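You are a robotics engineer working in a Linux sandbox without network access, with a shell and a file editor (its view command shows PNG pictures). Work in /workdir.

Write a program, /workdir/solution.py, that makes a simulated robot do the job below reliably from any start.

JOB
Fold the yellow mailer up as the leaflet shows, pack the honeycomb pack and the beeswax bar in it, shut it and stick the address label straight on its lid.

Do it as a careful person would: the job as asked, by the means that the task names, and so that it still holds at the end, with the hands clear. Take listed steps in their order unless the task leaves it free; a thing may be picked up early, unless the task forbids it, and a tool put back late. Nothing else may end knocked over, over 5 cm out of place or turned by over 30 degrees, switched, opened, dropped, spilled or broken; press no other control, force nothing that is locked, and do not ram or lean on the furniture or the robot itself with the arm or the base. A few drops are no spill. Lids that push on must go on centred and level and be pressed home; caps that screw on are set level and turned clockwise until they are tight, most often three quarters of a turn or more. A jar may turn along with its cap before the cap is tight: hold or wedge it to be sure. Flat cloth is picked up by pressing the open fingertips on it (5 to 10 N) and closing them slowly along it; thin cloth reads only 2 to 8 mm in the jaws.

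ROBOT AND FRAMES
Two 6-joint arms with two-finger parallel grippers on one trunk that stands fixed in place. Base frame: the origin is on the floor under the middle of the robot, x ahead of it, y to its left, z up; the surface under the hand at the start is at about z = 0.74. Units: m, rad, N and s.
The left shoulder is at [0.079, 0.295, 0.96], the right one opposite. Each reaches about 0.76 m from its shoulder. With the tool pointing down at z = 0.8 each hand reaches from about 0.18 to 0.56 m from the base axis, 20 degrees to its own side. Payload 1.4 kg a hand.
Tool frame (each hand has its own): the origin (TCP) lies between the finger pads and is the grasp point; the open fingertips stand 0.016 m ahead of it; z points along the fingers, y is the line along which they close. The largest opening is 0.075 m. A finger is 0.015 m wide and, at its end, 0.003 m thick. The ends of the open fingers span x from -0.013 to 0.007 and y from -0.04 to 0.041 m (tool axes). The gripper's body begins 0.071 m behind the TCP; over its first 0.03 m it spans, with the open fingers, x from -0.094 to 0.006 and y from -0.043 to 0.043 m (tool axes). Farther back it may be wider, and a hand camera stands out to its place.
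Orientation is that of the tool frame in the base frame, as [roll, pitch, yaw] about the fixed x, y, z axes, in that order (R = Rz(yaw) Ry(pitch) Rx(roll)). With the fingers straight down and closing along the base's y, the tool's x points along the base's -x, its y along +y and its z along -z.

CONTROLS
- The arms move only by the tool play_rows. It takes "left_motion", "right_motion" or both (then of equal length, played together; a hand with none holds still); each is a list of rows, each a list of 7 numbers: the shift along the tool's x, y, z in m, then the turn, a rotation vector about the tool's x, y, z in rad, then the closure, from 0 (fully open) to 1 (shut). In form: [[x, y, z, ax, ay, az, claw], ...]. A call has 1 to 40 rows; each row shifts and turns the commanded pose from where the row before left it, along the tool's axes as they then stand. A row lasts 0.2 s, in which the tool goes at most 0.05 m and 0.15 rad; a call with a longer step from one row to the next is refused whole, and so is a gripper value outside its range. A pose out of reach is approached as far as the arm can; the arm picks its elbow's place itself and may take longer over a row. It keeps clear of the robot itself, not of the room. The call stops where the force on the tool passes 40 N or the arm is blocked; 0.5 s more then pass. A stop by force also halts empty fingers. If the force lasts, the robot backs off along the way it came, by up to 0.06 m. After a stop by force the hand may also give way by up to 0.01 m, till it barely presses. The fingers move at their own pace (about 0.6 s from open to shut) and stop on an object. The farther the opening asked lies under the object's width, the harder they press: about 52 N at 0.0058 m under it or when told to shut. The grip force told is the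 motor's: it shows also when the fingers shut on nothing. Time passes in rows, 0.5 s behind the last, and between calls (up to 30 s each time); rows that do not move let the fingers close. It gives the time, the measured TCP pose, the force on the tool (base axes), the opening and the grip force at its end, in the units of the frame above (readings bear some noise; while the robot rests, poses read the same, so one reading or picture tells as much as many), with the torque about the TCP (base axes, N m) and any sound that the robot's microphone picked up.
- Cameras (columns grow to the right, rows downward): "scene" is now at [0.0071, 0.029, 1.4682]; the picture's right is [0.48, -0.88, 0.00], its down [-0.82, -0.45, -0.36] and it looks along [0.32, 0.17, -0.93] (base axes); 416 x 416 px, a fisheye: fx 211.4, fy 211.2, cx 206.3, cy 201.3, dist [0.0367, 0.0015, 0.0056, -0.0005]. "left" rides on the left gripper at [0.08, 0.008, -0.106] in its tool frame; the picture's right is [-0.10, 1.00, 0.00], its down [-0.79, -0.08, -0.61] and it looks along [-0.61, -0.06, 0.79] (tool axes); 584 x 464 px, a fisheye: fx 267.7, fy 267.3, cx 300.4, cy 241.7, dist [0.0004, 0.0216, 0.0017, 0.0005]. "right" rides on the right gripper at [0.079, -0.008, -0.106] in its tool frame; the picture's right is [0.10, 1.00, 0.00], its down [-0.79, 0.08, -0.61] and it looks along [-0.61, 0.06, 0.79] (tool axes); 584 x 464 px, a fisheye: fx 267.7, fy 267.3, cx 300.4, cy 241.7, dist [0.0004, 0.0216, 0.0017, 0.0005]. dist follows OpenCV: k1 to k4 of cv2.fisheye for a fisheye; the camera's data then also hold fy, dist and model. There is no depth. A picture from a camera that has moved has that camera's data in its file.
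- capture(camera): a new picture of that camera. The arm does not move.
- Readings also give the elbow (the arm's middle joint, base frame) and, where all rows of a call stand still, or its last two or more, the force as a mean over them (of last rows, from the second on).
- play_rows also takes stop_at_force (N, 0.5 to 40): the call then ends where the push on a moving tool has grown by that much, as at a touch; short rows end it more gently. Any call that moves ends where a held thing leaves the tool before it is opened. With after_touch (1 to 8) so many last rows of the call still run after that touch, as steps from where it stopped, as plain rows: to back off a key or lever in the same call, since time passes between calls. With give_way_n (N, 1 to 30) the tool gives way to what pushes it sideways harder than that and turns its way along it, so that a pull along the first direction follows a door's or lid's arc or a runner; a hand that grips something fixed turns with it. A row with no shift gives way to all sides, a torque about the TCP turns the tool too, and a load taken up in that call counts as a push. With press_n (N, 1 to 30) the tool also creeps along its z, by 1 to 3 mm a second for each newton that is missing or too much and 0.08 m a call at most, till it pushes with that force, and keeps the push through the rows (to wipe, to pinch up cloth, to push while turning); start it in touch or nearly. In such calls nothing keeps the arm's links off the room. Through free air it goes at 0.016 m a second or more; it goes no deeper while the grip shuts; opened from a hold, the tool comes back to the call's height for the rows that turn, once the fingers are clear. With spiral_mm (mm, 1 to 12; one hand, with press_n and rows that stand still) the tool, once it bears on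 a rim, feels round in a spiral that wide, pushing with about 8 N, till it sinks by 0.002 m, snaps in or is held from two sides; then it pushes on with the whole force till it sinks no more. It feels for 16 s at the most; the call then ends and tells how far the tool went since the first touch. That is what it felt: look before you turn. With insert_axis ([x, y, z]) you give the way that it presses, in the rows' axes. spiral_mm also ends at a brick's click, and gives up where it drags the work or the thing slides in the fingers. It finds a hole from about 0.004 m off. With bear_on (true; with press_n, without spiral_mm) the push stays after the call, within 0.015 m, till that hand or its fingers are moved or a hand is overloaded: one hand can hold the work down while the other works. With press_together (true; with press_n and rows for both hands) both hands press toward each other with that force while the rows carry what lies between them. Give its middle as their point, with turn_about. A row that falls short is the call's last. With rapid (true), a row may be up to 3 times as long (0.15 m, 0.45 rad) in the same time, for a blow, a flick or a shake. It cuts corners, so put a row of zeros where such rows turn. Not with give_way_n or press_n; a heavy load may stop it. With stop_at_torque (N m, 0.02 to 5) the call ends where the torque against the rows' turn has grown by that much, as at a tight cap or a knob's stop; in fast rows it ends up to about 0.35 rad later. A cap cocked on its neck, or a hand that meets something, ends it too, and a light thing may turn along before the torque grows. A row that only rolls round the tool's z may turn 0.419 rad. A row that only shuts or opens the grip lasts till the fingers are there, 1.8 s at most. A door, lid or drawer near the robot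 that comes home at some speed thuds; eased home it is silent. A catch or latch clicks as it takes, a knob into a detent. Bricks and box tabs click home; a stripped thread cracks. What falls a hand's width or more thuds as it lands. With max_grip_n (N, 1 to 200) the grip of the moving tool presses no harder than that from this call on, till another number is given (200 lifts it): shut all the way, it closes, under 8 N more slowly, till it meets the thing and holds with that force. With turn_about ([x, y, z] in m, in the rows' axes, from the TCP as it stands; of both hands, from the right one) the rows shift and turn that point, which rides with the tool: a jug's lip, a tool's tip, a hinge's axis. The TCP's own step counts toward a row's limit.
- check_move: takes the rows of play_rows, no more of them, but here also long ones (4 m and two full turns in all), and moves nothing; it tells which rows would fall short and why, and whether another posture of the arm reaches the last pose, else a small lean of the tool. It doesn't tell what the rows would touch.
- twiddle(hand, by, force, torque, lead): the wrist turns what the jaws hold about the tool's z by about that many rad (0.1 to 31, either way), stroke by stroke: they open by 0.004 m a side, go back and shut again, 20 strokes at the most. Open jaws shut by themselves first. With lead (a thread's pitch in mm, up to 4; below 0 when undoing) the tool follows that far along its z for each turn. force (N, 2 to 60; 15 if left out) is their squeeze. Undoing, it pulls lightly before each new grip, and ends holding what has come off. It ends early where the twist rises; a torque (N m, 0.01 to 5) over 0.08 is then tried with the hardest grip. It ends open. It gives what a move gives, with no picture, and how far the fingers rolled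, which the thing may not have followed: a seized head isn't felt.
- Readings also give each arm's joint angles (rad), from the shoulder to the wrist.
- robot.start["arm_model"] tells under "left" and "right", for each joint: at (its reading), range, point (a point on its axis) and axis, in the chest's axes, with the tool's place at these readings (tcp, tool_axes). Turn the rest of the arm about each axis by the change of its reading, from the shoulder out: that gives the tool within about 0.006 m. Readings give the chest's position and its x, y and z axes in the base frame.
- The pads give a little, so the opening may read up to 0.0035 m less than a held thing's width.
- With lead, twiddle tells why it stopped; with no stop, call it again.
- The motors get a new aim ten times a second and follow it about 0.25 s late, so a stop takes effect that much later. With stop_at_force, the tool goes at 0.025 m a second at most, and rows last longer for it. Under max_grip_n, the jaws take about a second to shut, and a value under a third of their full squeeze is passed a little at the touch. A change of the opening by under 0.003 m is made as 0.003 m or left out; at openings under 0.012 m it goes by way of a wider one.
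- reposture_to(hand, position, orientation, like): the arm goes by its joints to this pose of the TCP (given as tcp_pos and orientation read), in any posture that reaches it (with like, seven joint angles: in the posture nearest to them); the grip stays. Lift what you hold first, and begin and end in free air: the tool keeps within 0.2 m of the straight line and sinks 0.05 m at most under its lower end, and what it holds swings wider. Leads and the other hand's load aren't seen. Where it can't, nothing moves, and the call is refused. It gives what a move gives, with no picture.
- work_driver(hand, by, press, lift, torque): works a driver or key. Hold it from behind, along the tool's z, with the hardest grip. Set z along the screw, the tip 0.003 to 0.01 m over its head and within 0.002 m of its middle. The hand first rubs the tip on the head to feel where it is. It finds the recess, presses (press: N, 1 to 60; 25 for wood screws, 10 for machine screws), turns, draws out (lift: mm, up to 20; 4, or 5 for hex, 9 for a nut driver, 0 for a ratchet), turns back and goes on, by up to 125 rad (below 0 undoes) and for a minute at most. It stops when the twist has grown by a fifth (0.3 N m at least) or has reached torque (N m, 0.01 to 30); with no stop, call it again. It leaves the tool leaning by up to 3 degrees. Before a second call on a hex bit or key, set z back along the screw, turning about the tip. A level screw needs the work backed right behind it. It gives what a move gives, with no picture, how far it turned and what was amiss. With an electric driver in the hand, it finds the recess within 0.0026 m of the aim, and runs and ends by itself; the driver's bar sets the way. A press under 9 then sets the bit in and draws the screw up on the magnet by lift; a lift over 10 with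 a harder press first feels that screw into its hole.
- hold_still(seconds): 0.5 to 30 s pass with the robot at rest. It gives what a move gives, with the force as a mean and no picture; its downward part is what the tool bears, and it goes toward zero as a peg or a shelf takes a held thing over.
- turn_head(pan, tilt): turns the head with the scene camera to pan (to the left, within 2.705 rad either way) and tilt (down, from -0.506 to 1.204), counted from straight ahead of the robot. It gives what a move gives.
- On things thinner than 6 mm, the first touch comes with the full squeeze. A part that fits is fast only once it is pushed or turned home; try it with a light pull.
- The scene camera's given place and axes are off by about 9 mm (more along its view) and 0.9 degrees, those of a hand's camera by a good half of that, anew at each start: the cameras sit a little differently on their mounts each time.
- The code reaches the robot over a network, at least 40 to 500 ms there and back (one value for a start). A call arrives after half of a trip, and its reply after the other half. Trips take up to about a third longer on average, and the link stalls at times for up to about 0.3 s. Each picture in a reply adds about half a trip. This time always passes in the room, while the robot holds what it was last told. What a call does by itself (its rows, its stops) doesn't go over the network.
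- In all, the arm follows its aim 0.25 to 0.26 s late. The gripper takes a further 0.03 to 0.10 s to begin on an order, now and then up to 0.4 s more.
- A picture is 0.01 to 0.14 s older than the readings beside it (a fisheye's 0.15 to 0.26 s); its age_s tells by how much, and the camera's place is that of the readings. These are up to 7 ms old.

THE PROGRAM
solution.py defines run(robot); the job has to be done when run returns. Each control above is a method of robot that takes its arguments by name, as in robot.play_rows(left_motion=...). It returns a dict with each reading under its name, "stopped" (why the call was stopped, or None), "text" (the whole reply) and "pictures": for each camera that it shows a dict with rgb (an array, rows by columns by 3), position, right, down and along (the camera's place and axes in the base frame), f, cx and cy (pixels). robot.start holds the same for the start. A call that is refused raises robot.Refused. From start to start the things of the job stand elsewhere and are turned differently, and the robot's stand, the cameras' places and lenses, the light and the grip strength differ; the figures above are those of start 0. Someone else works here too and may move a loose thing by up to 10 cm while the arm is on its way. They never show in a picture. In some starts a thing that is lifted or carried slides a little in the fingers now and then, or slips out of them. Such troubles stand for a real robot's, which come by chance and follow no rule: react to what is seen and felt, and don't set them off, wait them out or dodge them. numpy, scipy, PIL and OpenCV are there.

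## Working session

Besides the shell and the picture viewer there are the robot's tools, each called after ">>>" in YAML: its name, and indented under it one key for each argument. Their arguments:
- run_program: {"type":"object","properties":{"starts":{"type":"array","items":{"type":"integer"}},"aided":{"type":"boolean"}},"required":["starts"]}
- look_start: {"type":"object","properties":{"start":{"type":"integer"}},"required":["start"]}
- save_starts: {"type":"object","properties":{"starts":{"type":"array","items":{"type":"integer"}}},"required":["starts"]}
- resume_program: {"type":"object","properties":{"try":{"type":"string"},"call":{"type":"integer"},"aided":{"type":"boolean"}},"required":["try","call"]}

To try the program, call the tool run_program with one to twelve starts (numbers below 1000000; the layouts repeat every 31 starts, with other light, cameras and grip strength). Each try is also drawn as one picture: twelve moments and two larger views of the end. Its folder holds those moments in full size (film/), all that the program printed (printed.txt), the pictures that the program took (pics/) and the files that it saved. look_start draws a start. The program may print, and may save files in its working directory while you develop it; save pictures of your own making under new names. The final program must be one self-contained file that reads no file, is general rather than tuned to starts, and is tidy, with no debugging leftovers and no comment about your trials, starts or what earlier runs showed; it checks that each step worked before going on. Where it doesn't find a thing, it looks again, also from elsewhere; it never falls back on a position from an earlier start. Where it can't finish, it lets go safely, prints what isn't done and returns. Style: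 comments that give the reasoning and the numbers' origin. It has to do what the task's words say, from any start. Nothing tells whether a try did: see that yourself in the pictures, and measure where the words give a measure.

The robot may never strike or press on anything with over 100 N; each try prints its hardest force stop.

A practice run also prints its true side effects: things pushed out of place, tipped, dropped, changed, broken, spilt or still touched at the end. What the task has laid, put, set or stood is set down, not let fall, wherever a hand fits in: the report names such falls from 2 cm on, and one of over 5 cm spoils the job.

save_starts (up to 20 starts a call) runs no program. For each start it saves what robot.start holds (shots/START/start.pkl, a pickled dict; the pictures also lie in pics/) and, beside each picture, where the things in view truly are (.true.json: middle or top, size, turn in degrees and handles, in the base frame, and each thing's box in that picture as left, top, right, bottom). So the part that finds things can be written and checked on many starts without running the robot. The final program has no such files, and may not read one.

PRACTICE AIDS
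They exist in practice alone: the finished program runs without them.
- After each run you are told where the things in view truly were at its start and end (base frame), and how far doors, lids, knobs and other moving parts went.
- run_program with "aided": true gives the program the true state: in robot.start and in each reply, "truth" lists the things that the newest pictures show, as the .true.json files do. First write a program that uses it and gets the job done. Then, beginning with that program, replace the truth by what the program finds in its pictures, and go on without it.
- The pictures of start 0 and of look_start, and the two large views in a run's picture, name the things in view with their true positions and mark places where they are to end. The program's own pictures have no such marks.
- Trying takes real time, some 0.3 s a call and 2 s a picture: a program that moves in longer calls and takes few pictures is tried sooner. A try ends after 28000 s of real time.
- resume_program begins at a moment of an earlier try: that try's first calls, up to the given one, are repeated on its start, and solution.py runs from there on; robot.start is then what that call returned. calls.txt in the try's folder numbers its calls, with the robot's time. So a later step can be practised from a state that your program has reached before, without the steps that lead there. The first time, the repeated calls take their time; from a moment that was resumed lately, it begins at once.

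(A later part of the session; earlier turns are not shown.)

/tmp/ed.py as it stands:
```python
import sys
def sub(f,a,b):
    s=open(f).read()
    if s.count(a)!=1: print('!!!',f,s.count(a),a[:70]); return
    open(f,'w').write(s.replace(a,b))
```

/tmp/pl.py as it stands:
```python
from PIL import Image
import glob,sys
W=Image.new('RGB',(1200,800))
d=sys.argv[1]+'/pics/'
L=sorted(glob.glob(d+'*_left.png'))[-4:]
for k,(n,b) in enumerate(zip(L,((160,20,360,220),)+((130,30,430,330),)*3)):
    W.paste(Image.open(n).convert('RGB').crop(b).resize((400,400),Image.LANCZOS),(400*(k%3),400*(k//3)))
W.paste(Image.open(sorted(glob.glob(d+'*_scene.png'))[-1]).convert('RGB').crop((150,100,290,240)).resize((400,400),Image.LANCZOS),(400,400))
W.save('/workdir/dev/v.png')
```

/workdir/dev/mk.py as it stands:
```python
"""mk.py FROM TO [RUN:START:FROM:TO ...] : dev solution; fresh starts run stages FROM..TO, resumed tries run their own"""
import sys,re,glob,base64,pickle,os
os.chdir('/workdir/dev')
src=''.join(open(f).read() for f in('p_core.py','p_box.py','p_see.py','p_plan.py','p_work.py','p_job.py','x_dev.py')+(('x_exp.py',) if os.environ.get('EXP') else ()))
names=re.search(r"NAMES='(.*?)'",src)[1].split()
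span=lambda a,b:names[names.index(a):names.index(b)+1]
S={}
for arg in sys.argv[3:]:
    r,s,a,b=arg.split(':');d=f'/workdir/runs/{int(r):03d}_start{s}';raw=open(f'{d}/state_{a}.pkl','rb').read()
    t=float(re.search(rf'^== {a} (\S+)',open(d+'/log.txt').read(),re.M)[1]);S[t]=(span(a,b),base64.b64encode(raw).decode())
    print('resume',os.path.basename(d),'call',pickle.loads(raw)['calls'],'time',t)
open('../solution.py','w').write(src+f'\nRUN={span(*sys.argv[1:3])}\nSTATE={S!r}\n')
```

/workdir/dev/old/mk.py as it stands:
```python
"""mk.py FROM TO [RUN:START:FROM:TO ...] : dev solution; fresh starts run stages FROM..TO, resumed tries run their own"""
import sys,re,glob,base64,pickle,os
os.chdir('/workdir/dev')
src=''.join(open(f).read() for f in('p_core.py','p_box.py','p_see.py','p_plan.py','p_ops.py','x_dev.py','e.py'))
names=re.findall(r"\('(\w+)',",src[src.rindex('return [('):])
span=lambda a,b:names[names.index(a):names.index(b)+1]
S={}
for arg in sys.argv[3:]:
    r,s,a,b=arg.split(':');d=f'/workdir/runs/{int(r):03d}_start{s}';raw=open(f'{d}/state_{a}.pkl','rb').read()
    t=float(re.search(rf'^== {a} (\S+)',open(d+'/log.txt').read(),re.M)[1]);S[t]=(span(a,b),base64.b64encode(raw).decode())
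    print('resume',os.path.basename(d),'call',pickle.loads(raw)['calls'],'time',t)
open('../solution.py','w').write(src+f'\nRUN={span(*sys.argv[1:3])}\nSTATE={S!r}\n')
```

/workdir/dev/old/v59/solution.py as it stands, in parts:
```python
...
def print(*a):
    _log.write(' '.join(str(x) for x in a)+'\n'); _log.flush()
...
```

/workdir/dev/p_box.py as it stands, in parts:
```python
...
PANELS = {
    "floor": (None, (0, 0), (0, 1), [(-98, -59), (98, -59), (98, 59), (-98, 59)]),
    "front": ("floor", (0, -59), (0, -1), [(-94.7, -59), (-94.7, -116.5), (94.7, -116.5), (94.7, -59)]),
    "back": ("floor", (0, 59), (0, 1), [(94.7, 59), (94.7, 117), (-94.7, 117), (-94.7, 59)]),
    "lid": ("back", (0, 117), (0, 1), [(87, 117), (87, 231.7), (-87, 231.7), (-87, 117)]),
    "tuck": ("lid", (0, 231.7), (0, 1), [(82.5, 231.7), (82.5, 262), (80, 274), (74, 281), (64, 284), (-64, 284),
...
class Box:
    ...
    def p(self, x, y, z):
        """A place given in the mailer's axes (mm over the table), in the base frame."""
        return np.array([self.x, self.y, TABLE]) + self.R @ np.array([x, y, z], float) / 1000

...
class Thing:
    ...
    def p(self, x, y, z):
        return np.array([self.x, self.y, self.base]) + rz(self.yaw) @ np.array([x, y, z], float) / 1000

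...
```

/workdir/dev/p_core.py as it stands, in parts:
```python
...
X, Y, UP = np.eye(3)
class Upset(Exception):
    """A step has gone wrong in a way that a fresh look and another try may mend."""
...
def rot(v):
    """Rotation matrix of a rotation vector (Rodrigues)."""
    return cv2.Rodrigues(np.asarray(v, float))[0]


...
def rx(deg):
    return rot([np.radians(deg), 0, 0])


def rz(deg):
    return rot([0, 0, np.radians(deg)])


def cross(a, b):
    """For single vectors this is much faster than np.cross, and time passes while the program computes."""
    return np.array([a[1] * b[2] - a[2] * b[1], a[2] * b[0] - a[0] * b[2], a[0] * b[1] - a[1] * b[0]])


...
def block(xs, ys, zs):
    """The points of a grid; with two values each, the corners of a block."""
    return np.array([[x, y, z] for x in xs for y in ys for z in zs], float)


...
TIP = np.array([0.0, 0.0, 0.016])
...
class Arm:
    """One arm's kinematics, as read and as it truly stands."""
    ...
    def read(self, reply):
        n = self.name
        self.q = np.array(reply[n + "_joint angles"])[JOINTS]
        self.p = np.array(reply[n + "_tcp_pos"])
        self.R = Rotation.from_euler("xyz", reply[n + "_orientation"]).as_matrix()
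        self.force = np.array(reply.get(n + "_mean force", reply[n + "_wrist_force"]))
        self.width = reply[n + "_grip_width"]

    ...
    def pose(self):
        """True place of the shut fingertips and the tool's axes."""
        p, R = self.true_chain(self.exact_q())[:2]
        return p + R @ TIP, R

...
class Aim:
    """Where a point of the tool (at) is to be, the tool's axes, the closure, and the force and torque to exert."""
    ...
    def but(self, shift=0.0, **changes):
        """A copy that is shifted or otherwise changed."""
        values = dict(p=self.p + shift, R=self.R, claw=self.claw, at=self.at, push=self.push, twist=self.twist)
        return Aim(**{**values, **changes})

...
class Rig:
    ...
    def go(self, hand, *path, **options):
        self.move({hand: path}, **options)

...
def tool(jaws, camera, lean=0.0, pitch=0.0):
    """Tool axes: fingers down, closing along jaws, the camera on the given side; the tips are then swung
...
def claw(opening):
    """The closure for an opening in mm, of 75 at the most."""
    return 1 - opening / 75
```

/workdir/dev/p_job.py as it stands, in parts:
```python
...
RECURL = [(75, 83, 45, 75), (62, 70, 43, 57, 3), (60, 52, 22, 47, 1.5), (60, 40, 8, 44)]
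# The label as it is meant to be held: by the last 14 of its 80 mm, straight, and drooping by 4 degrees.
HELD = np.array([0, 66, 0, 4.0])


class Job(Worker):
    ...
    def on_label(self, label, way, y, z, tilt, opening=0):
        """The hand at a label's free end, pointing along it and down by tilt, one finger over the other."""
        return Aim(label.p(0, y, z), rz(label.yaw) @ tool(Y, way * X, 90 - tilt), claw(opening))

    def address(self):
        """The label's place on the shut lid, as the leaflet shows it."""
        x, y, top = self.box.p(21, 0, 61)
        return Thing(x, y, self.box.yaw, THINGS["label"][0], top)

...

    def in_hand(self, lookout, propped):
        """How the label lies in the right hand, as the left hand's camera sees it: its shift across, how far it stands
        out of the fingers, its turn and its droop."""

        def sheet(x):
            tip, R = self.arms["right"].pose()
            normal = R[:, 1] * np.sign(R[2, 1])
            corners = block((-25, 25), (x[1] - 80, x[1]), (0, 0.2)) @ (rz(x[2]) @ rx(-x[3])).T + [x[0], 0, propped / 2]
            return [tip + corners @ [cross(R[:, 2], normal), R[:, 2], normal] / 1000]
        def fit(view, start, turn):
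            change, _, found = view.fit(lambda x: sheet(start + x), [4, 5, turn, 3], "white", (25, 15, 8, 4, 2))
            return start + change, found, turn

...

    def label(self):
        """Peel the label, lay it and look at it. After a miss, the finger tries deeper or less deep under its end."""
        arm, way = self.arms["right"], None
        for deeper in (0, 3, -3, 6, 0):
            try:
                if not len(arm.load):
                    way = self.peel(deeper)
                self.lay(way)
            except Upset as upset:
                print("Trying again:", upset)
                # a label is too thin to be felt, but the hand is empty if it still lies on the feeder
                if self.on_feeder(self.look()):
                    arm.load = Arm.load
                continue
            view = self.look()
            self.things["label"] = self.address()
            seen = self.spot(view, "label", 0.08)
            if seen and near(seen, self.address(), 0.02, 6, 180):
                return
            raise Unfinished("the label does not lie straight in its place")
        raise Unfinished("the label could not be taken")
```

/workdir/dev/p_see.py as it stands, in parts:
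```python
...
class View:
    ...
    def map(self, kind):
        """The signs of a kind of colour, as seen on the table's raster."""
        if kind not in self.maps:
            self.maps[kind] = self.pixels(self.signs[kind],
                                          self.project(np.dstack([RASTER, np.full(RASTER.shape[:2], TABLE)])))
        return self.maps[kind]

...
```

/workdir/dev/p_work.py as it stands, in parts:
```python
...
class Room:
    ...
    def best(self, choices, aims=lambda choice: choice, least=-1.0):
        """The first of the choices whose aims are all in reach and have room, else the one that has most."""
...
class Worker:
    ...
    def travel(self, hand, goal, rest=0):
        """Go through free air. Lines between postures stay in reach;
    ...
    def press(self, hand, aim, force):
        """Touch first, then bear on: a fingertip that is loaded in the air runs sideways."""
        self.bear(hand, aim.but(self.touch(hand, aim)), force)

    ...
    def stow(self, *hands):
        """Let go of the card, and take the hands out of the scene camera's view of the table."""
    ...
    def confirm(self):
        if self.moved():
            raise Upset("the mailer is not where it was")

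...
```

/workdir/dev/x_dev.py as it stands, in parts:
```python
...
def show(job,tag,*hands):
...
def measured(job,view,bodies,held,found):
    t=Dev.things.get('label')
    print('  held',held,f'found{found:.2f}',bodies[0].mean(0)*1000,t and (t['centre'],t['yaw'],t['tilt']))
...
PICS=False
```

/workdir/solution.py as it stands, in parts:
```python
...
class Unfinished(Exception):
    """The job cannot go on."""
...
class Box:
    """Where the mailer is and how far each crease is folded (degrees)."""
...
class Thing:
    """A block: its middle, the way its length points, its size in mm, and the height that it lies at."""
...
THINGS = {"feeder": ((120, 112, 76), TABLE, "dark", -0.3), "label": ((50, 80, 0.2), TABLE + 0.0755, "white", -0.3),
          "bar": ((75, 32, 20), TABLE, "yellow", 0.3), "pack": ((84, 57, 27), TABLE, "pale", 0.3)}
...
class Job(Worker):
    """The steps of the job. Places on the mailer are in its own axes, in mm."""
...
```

View /workdir/dev/v.png

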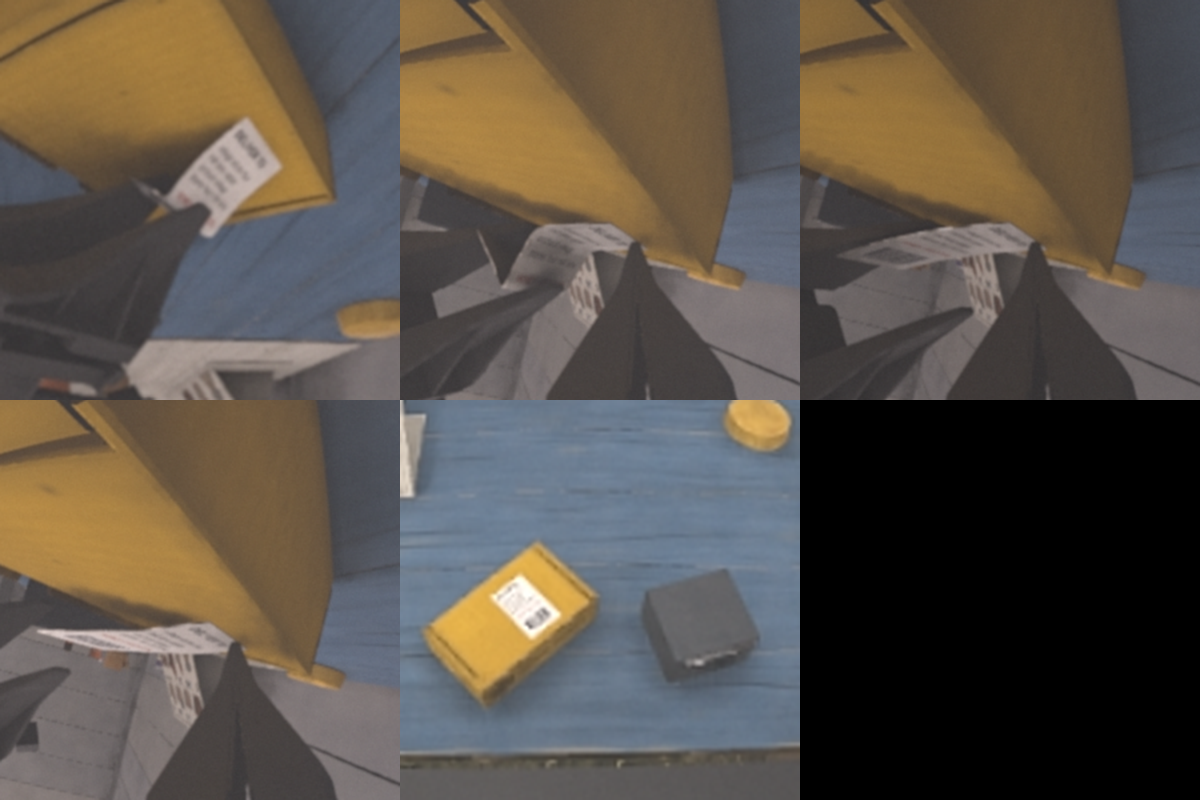

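```bash
cd /workdir/dev; cat > /tmp/e87.py <<'E'
exec(open('/tmp/ed.py').read())
s=open('p_job.py').read()
s=s.replace('''# The label as it is meant to be held: by the last 14 of its 80 mm, straight, and drooping by 4 degrees.
HELD = np.array([0, 66, 0, 4.0])
''','')
a=s.index('    def in_hand(self'); b=s.index('    def label(self):')
s=s[:a]+'''    def in_hand(self, lookout, held, propped):
        """Check by the left hand's camera how the right hand holds the label, given how it is thought to."""

        def sheet(x):
            tip, R = self.arms["right"].pose()
            normal = R[:, 1] * np.sign(R[2, 1])
            corners = block((-25, 25), (x[1] - 80 + propped, x[1]), (0, 0.2)) @ (rz(x[2]) @ rx(-x[3])).T
            return [tip + (corners + [x[0], 0, propped / 2]) @ [cross(R[:, 2], normal), R[:, 2], normal] / 1000]

        # a pale background hides the label's outline; seen from higher up, it has the lid and the table behind it
        for lift in (0, 0.06):
            self.travel("left", lookout.but(UP * lift), rest=1)
            self.confirm()
            view = self.eyes.view("left")
            # a large turn is believed only if it explains the outline clearly better than a small one
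            small, large = [view.fit(lambda x: sheet(held + x), [4, 5, turn, 3], "white", (25, 15, 8, 4, 2))
                            for turn in (2, 8)]
            change, _, found = large if large[2] > small[2] + 0.1 else small
            self.measured(view, sheet(held + change), held + change, found)  # dev
            # the fingers hide up to half of the outline
            if found > 0.4:
                # The label was taken straight and by its middle, and the hands are known to each other only within
                # 6 mm and 3 degrees. So only what goes beyond that counts as a slide in the fingers.
                return held + change - np.clip(change, [-6, 0, -3, 0], [6, 0, 3, 0])
        raise Upset("the label is not seen in the hand")

    def lay(self, way):
        """The far end goes down first and sticks; the hand then lowers the rest,
        and the other hand pins it while the fingers leave."""
        arm, place, tilt = self.arms["right"], self.address(), 40
        # If the label's end has bent across the jaws, it props them open by so many mm, and the rest lies along the
        # upper finger. A harder squeeze would crumple it, whereas it springs flat when it is let go.
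        propped = arm.width * 1000
        # the label in the hand: its shift across, how far it stands out of the fingers, its turn and its droop
        held = np.array([0, 66 - propped, 0, 4])
        steep = lambda: held[1] * np.sin(np.radians(tilt + held[3])) * 0.97
        # the upper fingertip ends 10 mm over the lid, or as much higher as keeps the lower one 4 mm clear
        low = lambda: np.clip(4 + propped * np.cos(np.radians(tilt)), 10, steep())

        def grip(z, hover=0.0):
            # with the far end in its place and the fingers z over the lid; the label bends, which shortens it a little
            aim = self.on_label(place, way, 40 - np.sqrt(held[1] ** 2 - 1.15 * z * z), z + hover, tilt)
            normal = aim.R[:, 1] * np.sign(aim.R[2, 1])
            return aim.but(place.p(-held[0], 0, 0) - place.p(0, 0, 0) - normal * propped / 2000,
                           R=rot(normal * -np.radians(held[2])) @ aim.R)

        self.travel("right", grip(steep(), 25))
        load, arm.load = arm.load, Arm.load
        room = self.room("left", beside=[grip(low() - 2).but(claw=claw(propped + 14))], but=PANELS)
        arm.load = load
        # the pin is 16 mm from the far end; as far as the right hand comes nearer to that, the left one leans away
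        turns = [self.box.R @ tool(rz(yaw) @ Y, rz(yaw) @ -X, -min(propped, 25), pitch)
                 for pitch in (30, 40, 50) for yaw in (0, -15, -30)]
        dab = room.best((Aim(place.p(0, 24, 0), R, 1, TIP + [0.006, 0, 0]) for R in turns),
                        lambda aim: [aim, aim.but(-aim.R[:, 2] * 0.05)])
        held = self.in_hand(dab.but(-dab.R[:, 2] * 0.11 + self.box.R @ Y * 0.02, claw=0), held, propped)
        arm.load = Arm.load
        self.rig.go("right", grip(steep(), 15), *map(grip, np.linspace(steep(), low(), 3)), step=0.004, rest=1)
        self.show("laid", "right"); PICS and self.eyes.view("left")  # dev
        self.rig.go("left", dab.but(-dab.R[:, 2] * 0.02), rest=1)
        self.press("left", dab, 12)
        PICS and self.eyes.view("left")  # dev
        free = arm.aim.but(arm.aim.R[:, 1] * np.sign(arm.aim.R[2, 1]) * 0.006, claw=claw(propped + 12))
        self.rig.go("right", free, rest=2)
        self.show("free", "right"); PICS and self.eyes.view("left")  # dev
        # the fingers draw back till they are 26 mm clear of the label's near end
        self.rig.go("right", free.but(self.box.R @ -Y * (80 - held[1] + 26) / 1000), step=0.004)
        self.show("back", "right"); PICS and self.eyes.view("left")  # dev
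        self.stow("right")
        # from the part that sticks outward, so that no blister is left
        for y in (10, -3, -15, -26, -35, 35):
            slack, spot = self.arms["left"].aim.but(push=np.zeros(3)), dab.but(p=place.p(0, y, 0))
            self.rig.go("left", slack, slack.but(UP * 0.014), spot.but(UP * 0.012), step=0.012)
            self.press("left", spot, 10)

'''+s[b:]
open('p_job.py','w').write(s)
E
python3 /tmp/e87.py; mv /tmp/900_start3139 /workdir/runs/; EXP=1 python3 mk.py find bring 900:3139:label:label; mv /workdir/runs/900_start3139 /tmp/
```

```text
resume 900_start3139 call 538 time 1270.6
```

>>> resume_program:
  try: "083_start3139"
  call: 538
  aided: true

```text
start 3139: the program ran to its end; ended at 1352 s after 49 calls; force stops 0; side effects: none; picture: runs/089_start3139/film.png
truly, at the start (base frame, m): yellow mailer middle [0.393, 0.112, 0.741], turned 117.0 degrees; honeycomb pack middle [0.553, 0.401, 0.753], turned 6.0 degrees; yellow mailer inside top [0.39, 0.111, 0.743], turned 117.0 degrees; beeswax bar middle [0.4, 0.381, 0.75], turned -61.0 degrees; address label middle [0.326, -0.194, 0.815], turned -73.0 degrees; yellow mailer left lid wing middle [0.285, -0.063, 0.741], turned to 0.0 degrees (shut 90.0, open 0.0); yellow mailer lid middle [0.238, 0.034, 0.741], turned to -0.0 degrees (shut 90.0, open 0.0); yellow mailer left back ear middle [0.37, -0.035, 0.741], turned to 0.0 degrees (shut 90.0, open 0.0); yellow mailer tuck flap middle [0.164, -0.003, 0.741], turned to -0.0 degrees (shut 90.0, open 0.0); yellow mailer back wall middle [0.315, 0.073, 0.741], turned to -0.0 degrees (shut 90.0, open 0.0); label feeder middle [0.367, -0.182, 0.777], turned -73.0 degrees; yellow mailer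 right lid wing middle [0.188, 0.13, 0.741], turned to 0.0 degrees (shut 90.0, open 0.0); yellow mailer left outer wall middle [0.451, -0.002, 0.741], turned to -0.0 degrees (shut 90.0, open 0.0); yellow mailer left wall top middle [0.465, -0.03, 0.741], turned to 0.0 degrees (shut 90.0, open 0.0); yellow mailer right back ear middle [0.262, 0.181, 0.741], turned to 0.0 degrees (shut 90.0, open 0.0); yellow mailer left inner wall middle [0.48, -0.059, 0.741], turned to 0.0 degrees (shut 90.0, open 0.0)
truly, at the end (base frame, m): address label middle [0.391, 0.045, 0.799], turned -48.0 degrees; label feeder middle [0.367, -0.182, 0.777], turned -73.0 degrees; yellow mailer left wall top middle [0.317, 0.137, 0.8], turned to 89.2 degrees (shut 90.0, open 0.0); yellow mailer left back ear middle [0.342, 0.158, 0.769], turned to 89.5 degrees (shut 90.0, open 0.0)
truly, parts that move: yellow mailer left lid wing turns from 90 (shut) to 0 (open) degrees: 0 at the start, 0 to 95.9 on the way, 95.9 at the end; yellow mailer lid turns from 90 (shut) to 0 (open) degrees: -0 at the start, -0 to 91.2 on the way, 91.2 at the end; yellow mailer left back ear turns from 90 (shut) to 0 (open) degrees: 0 at the start, 0 to 89.5 on the way, 89.5 at the end; yellow mailer tuck flap turns from 90 (shut) to 0 (open) degrees: -0 at the start, -0 to 89.6 on the way, 88.4 at the end; yellow mailer back wall turns from 90 (shut) to 0 (open) degrees: -0 at the start, -0 to 91.2 on the way, 91.1 at the end; yellow mailer right lid wing turns from 90 (shut) to 0 (open) degrees: 0 at the start, 0 to 96.4 on the way, 96.3 at the end; yellow mailer left outer wall turns from 90 (shut) to 0 (open) degrees: -0 at the start, -0 to 89.5 on the way, 89.5 at the end; yellow mailer left wall top turns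 from 90 (shut) to 0 (open) degrees: 0 at the start, 0 to 89.3 on the way, 89.2 at the end
```

```bash
cd /workdir; d=$(ls -d runs/0[89][0-9]_start3139 | tail -1); grep -v -E "^[123][0-9] (touch|press)" $d/log.txt | cut -c1-160; python3 /tmp/pl.py $d
```

```text
== label 263.2 538 0
way 1
lag 1.6
tight left 0.31
lag 2.3
  held [-0.6 42.7 -0.7  1.9] found0.67 [421.7  67.4 841.9] ([0.4145, 0.0597, 0.842], -48.3, 41)
4 laid r:[20.6 -3.5 75.3] lag[-0.4 -1.   0.2] F[ 0.5 -0.5  2.2] w26.4 g8 front=89 back=91 lid=90 tuck=90 Lbe=90 Lw=96 Lo=90 Lt=89 Rfe=90 Rw=96 Ro=90 Rt=90 Ri=89
7 touch l:[27.5 26.  60.6] lag[6.5 2.  7.6] F[-0.2  0.6  5. ] w0.0 g39
8 press l:[24.3 29.9 56.7] lag[ 3.3  5.9 -2.4] F[3.2 2.4 9.5] w0.0 g39
9 more l:[23.7 30.4 55.7] lag[ 2.7  6.4 -3.5] F[ 1.8 -0.1 14.5] w0.0 g39
10 free r:[21.1  0.9 79. ] lag[ 0.1 -0.5 -0.7] F[-0.3  0.1 -2.9] Li=90
11 back r:[ 20.4 -62.7  76.4] lag[-0.6 -0.8 -3.3] F[ 0.2  2.6 -1.5]
lag 1.9
17 more l:[20.1  8.8 55.8] lag[-0.9 -1.2 -1.7] F[ 2.4  0.4 12.1] w0.0 g39 M(-1,-2,-1)
22 more l:[20.1 -4.2 55.3] lag[-0.9 -1.2 -1.7] F[ 1.3 -0.9 12.3] w0.0 g39 M(-1,-2,-1)
27 more l:[ 19.7 -16.4  54.8] lag[-1.3 -1.4 -1.8] F[ 2.7  0.1 11. ] w0.0 g39 M(-1,-2,-1)
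lag 0.9
  look (388,66,-48) err(0.2,1.9,0.2) found0.79 moved(-1,-3,-1) Lfe90/0 Rbe90/0
  spot scene feeder (375,-177,107) score0.88 found1.00 err(1.5,5.4,0.7)
  spot scene label (395,44,-49) score0.89 found1.00 err(-3.8,-0.6,-1.0)
41 done M(-0,-2,-0)
== DONE 1351.8 587 147
```

View /workdir/dev/v.png

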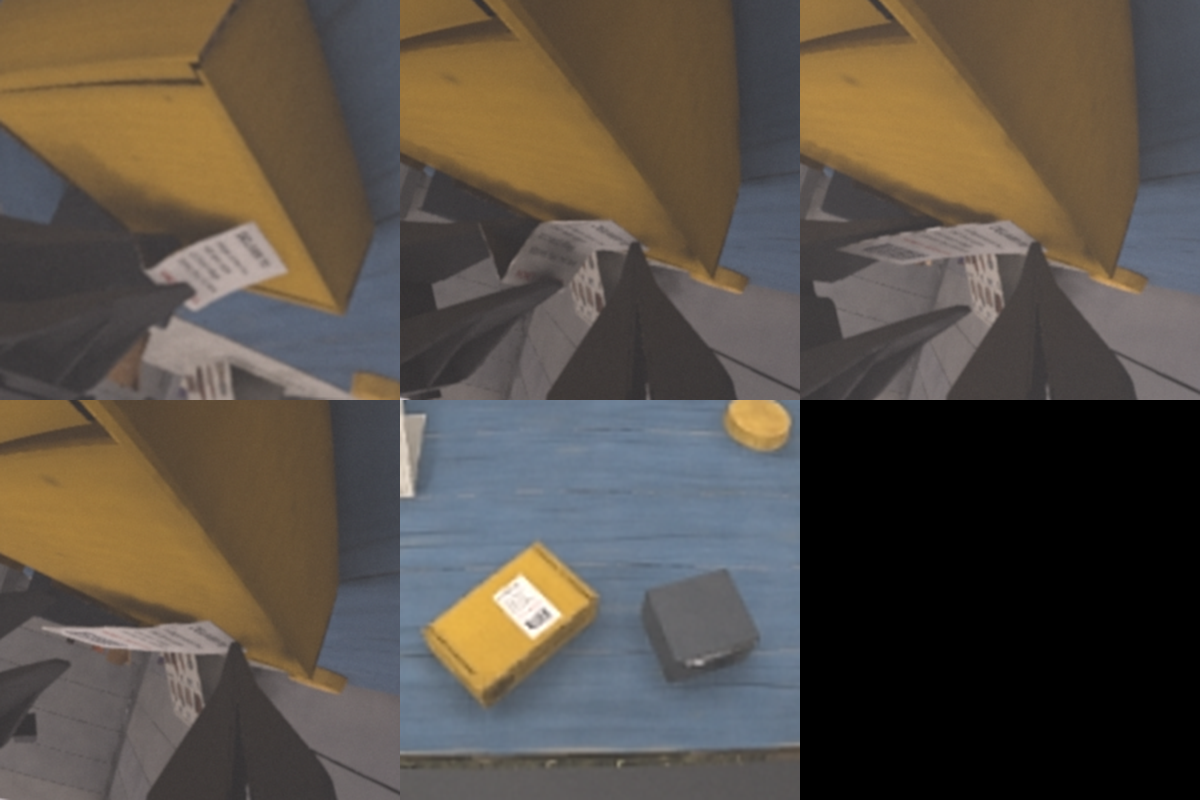

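```bash
cd /workdir/dev; mkdir -p old/89; cp p_*.py x_exp.py old/89/; cat > x_exp.py <<'E'

_label,_lay,_peel,_in=Job.label,Job.lay,Job.peel,Job.in_hand
FOLDED={n:90 for n in PANELS if n!='floor'}
def fake():
    b=Box(0.39,0.07,-48); b.angles.update(FOLDED); return b
Job.address=lambda job:Thing(*fake().p(21,0,61)[:2],-48,THINGS['label'][0],fake().p(21,0,61)[2])
def lay(job,way):
    box,job.box=job.box,fake(); job.confirm=lambda:None
    try: _lay(job,way)
    finally: job.box=box; del job.confirm
def peel(job,deeper): return _peel(job,deeper-(14 if deeper==0 else 3))
def in_hand(job,*a):
    print('IN HAND',_in(job,*a)); raise Unfinished('test over')
Job.lay,Job.peel,Job.in_hand=lay,peel,in_hand
E
EXP=1 python3 mk.py find bring; echo "RUN=['find','bring','label']" >> ../solution.py
```

```text
(no output)
```

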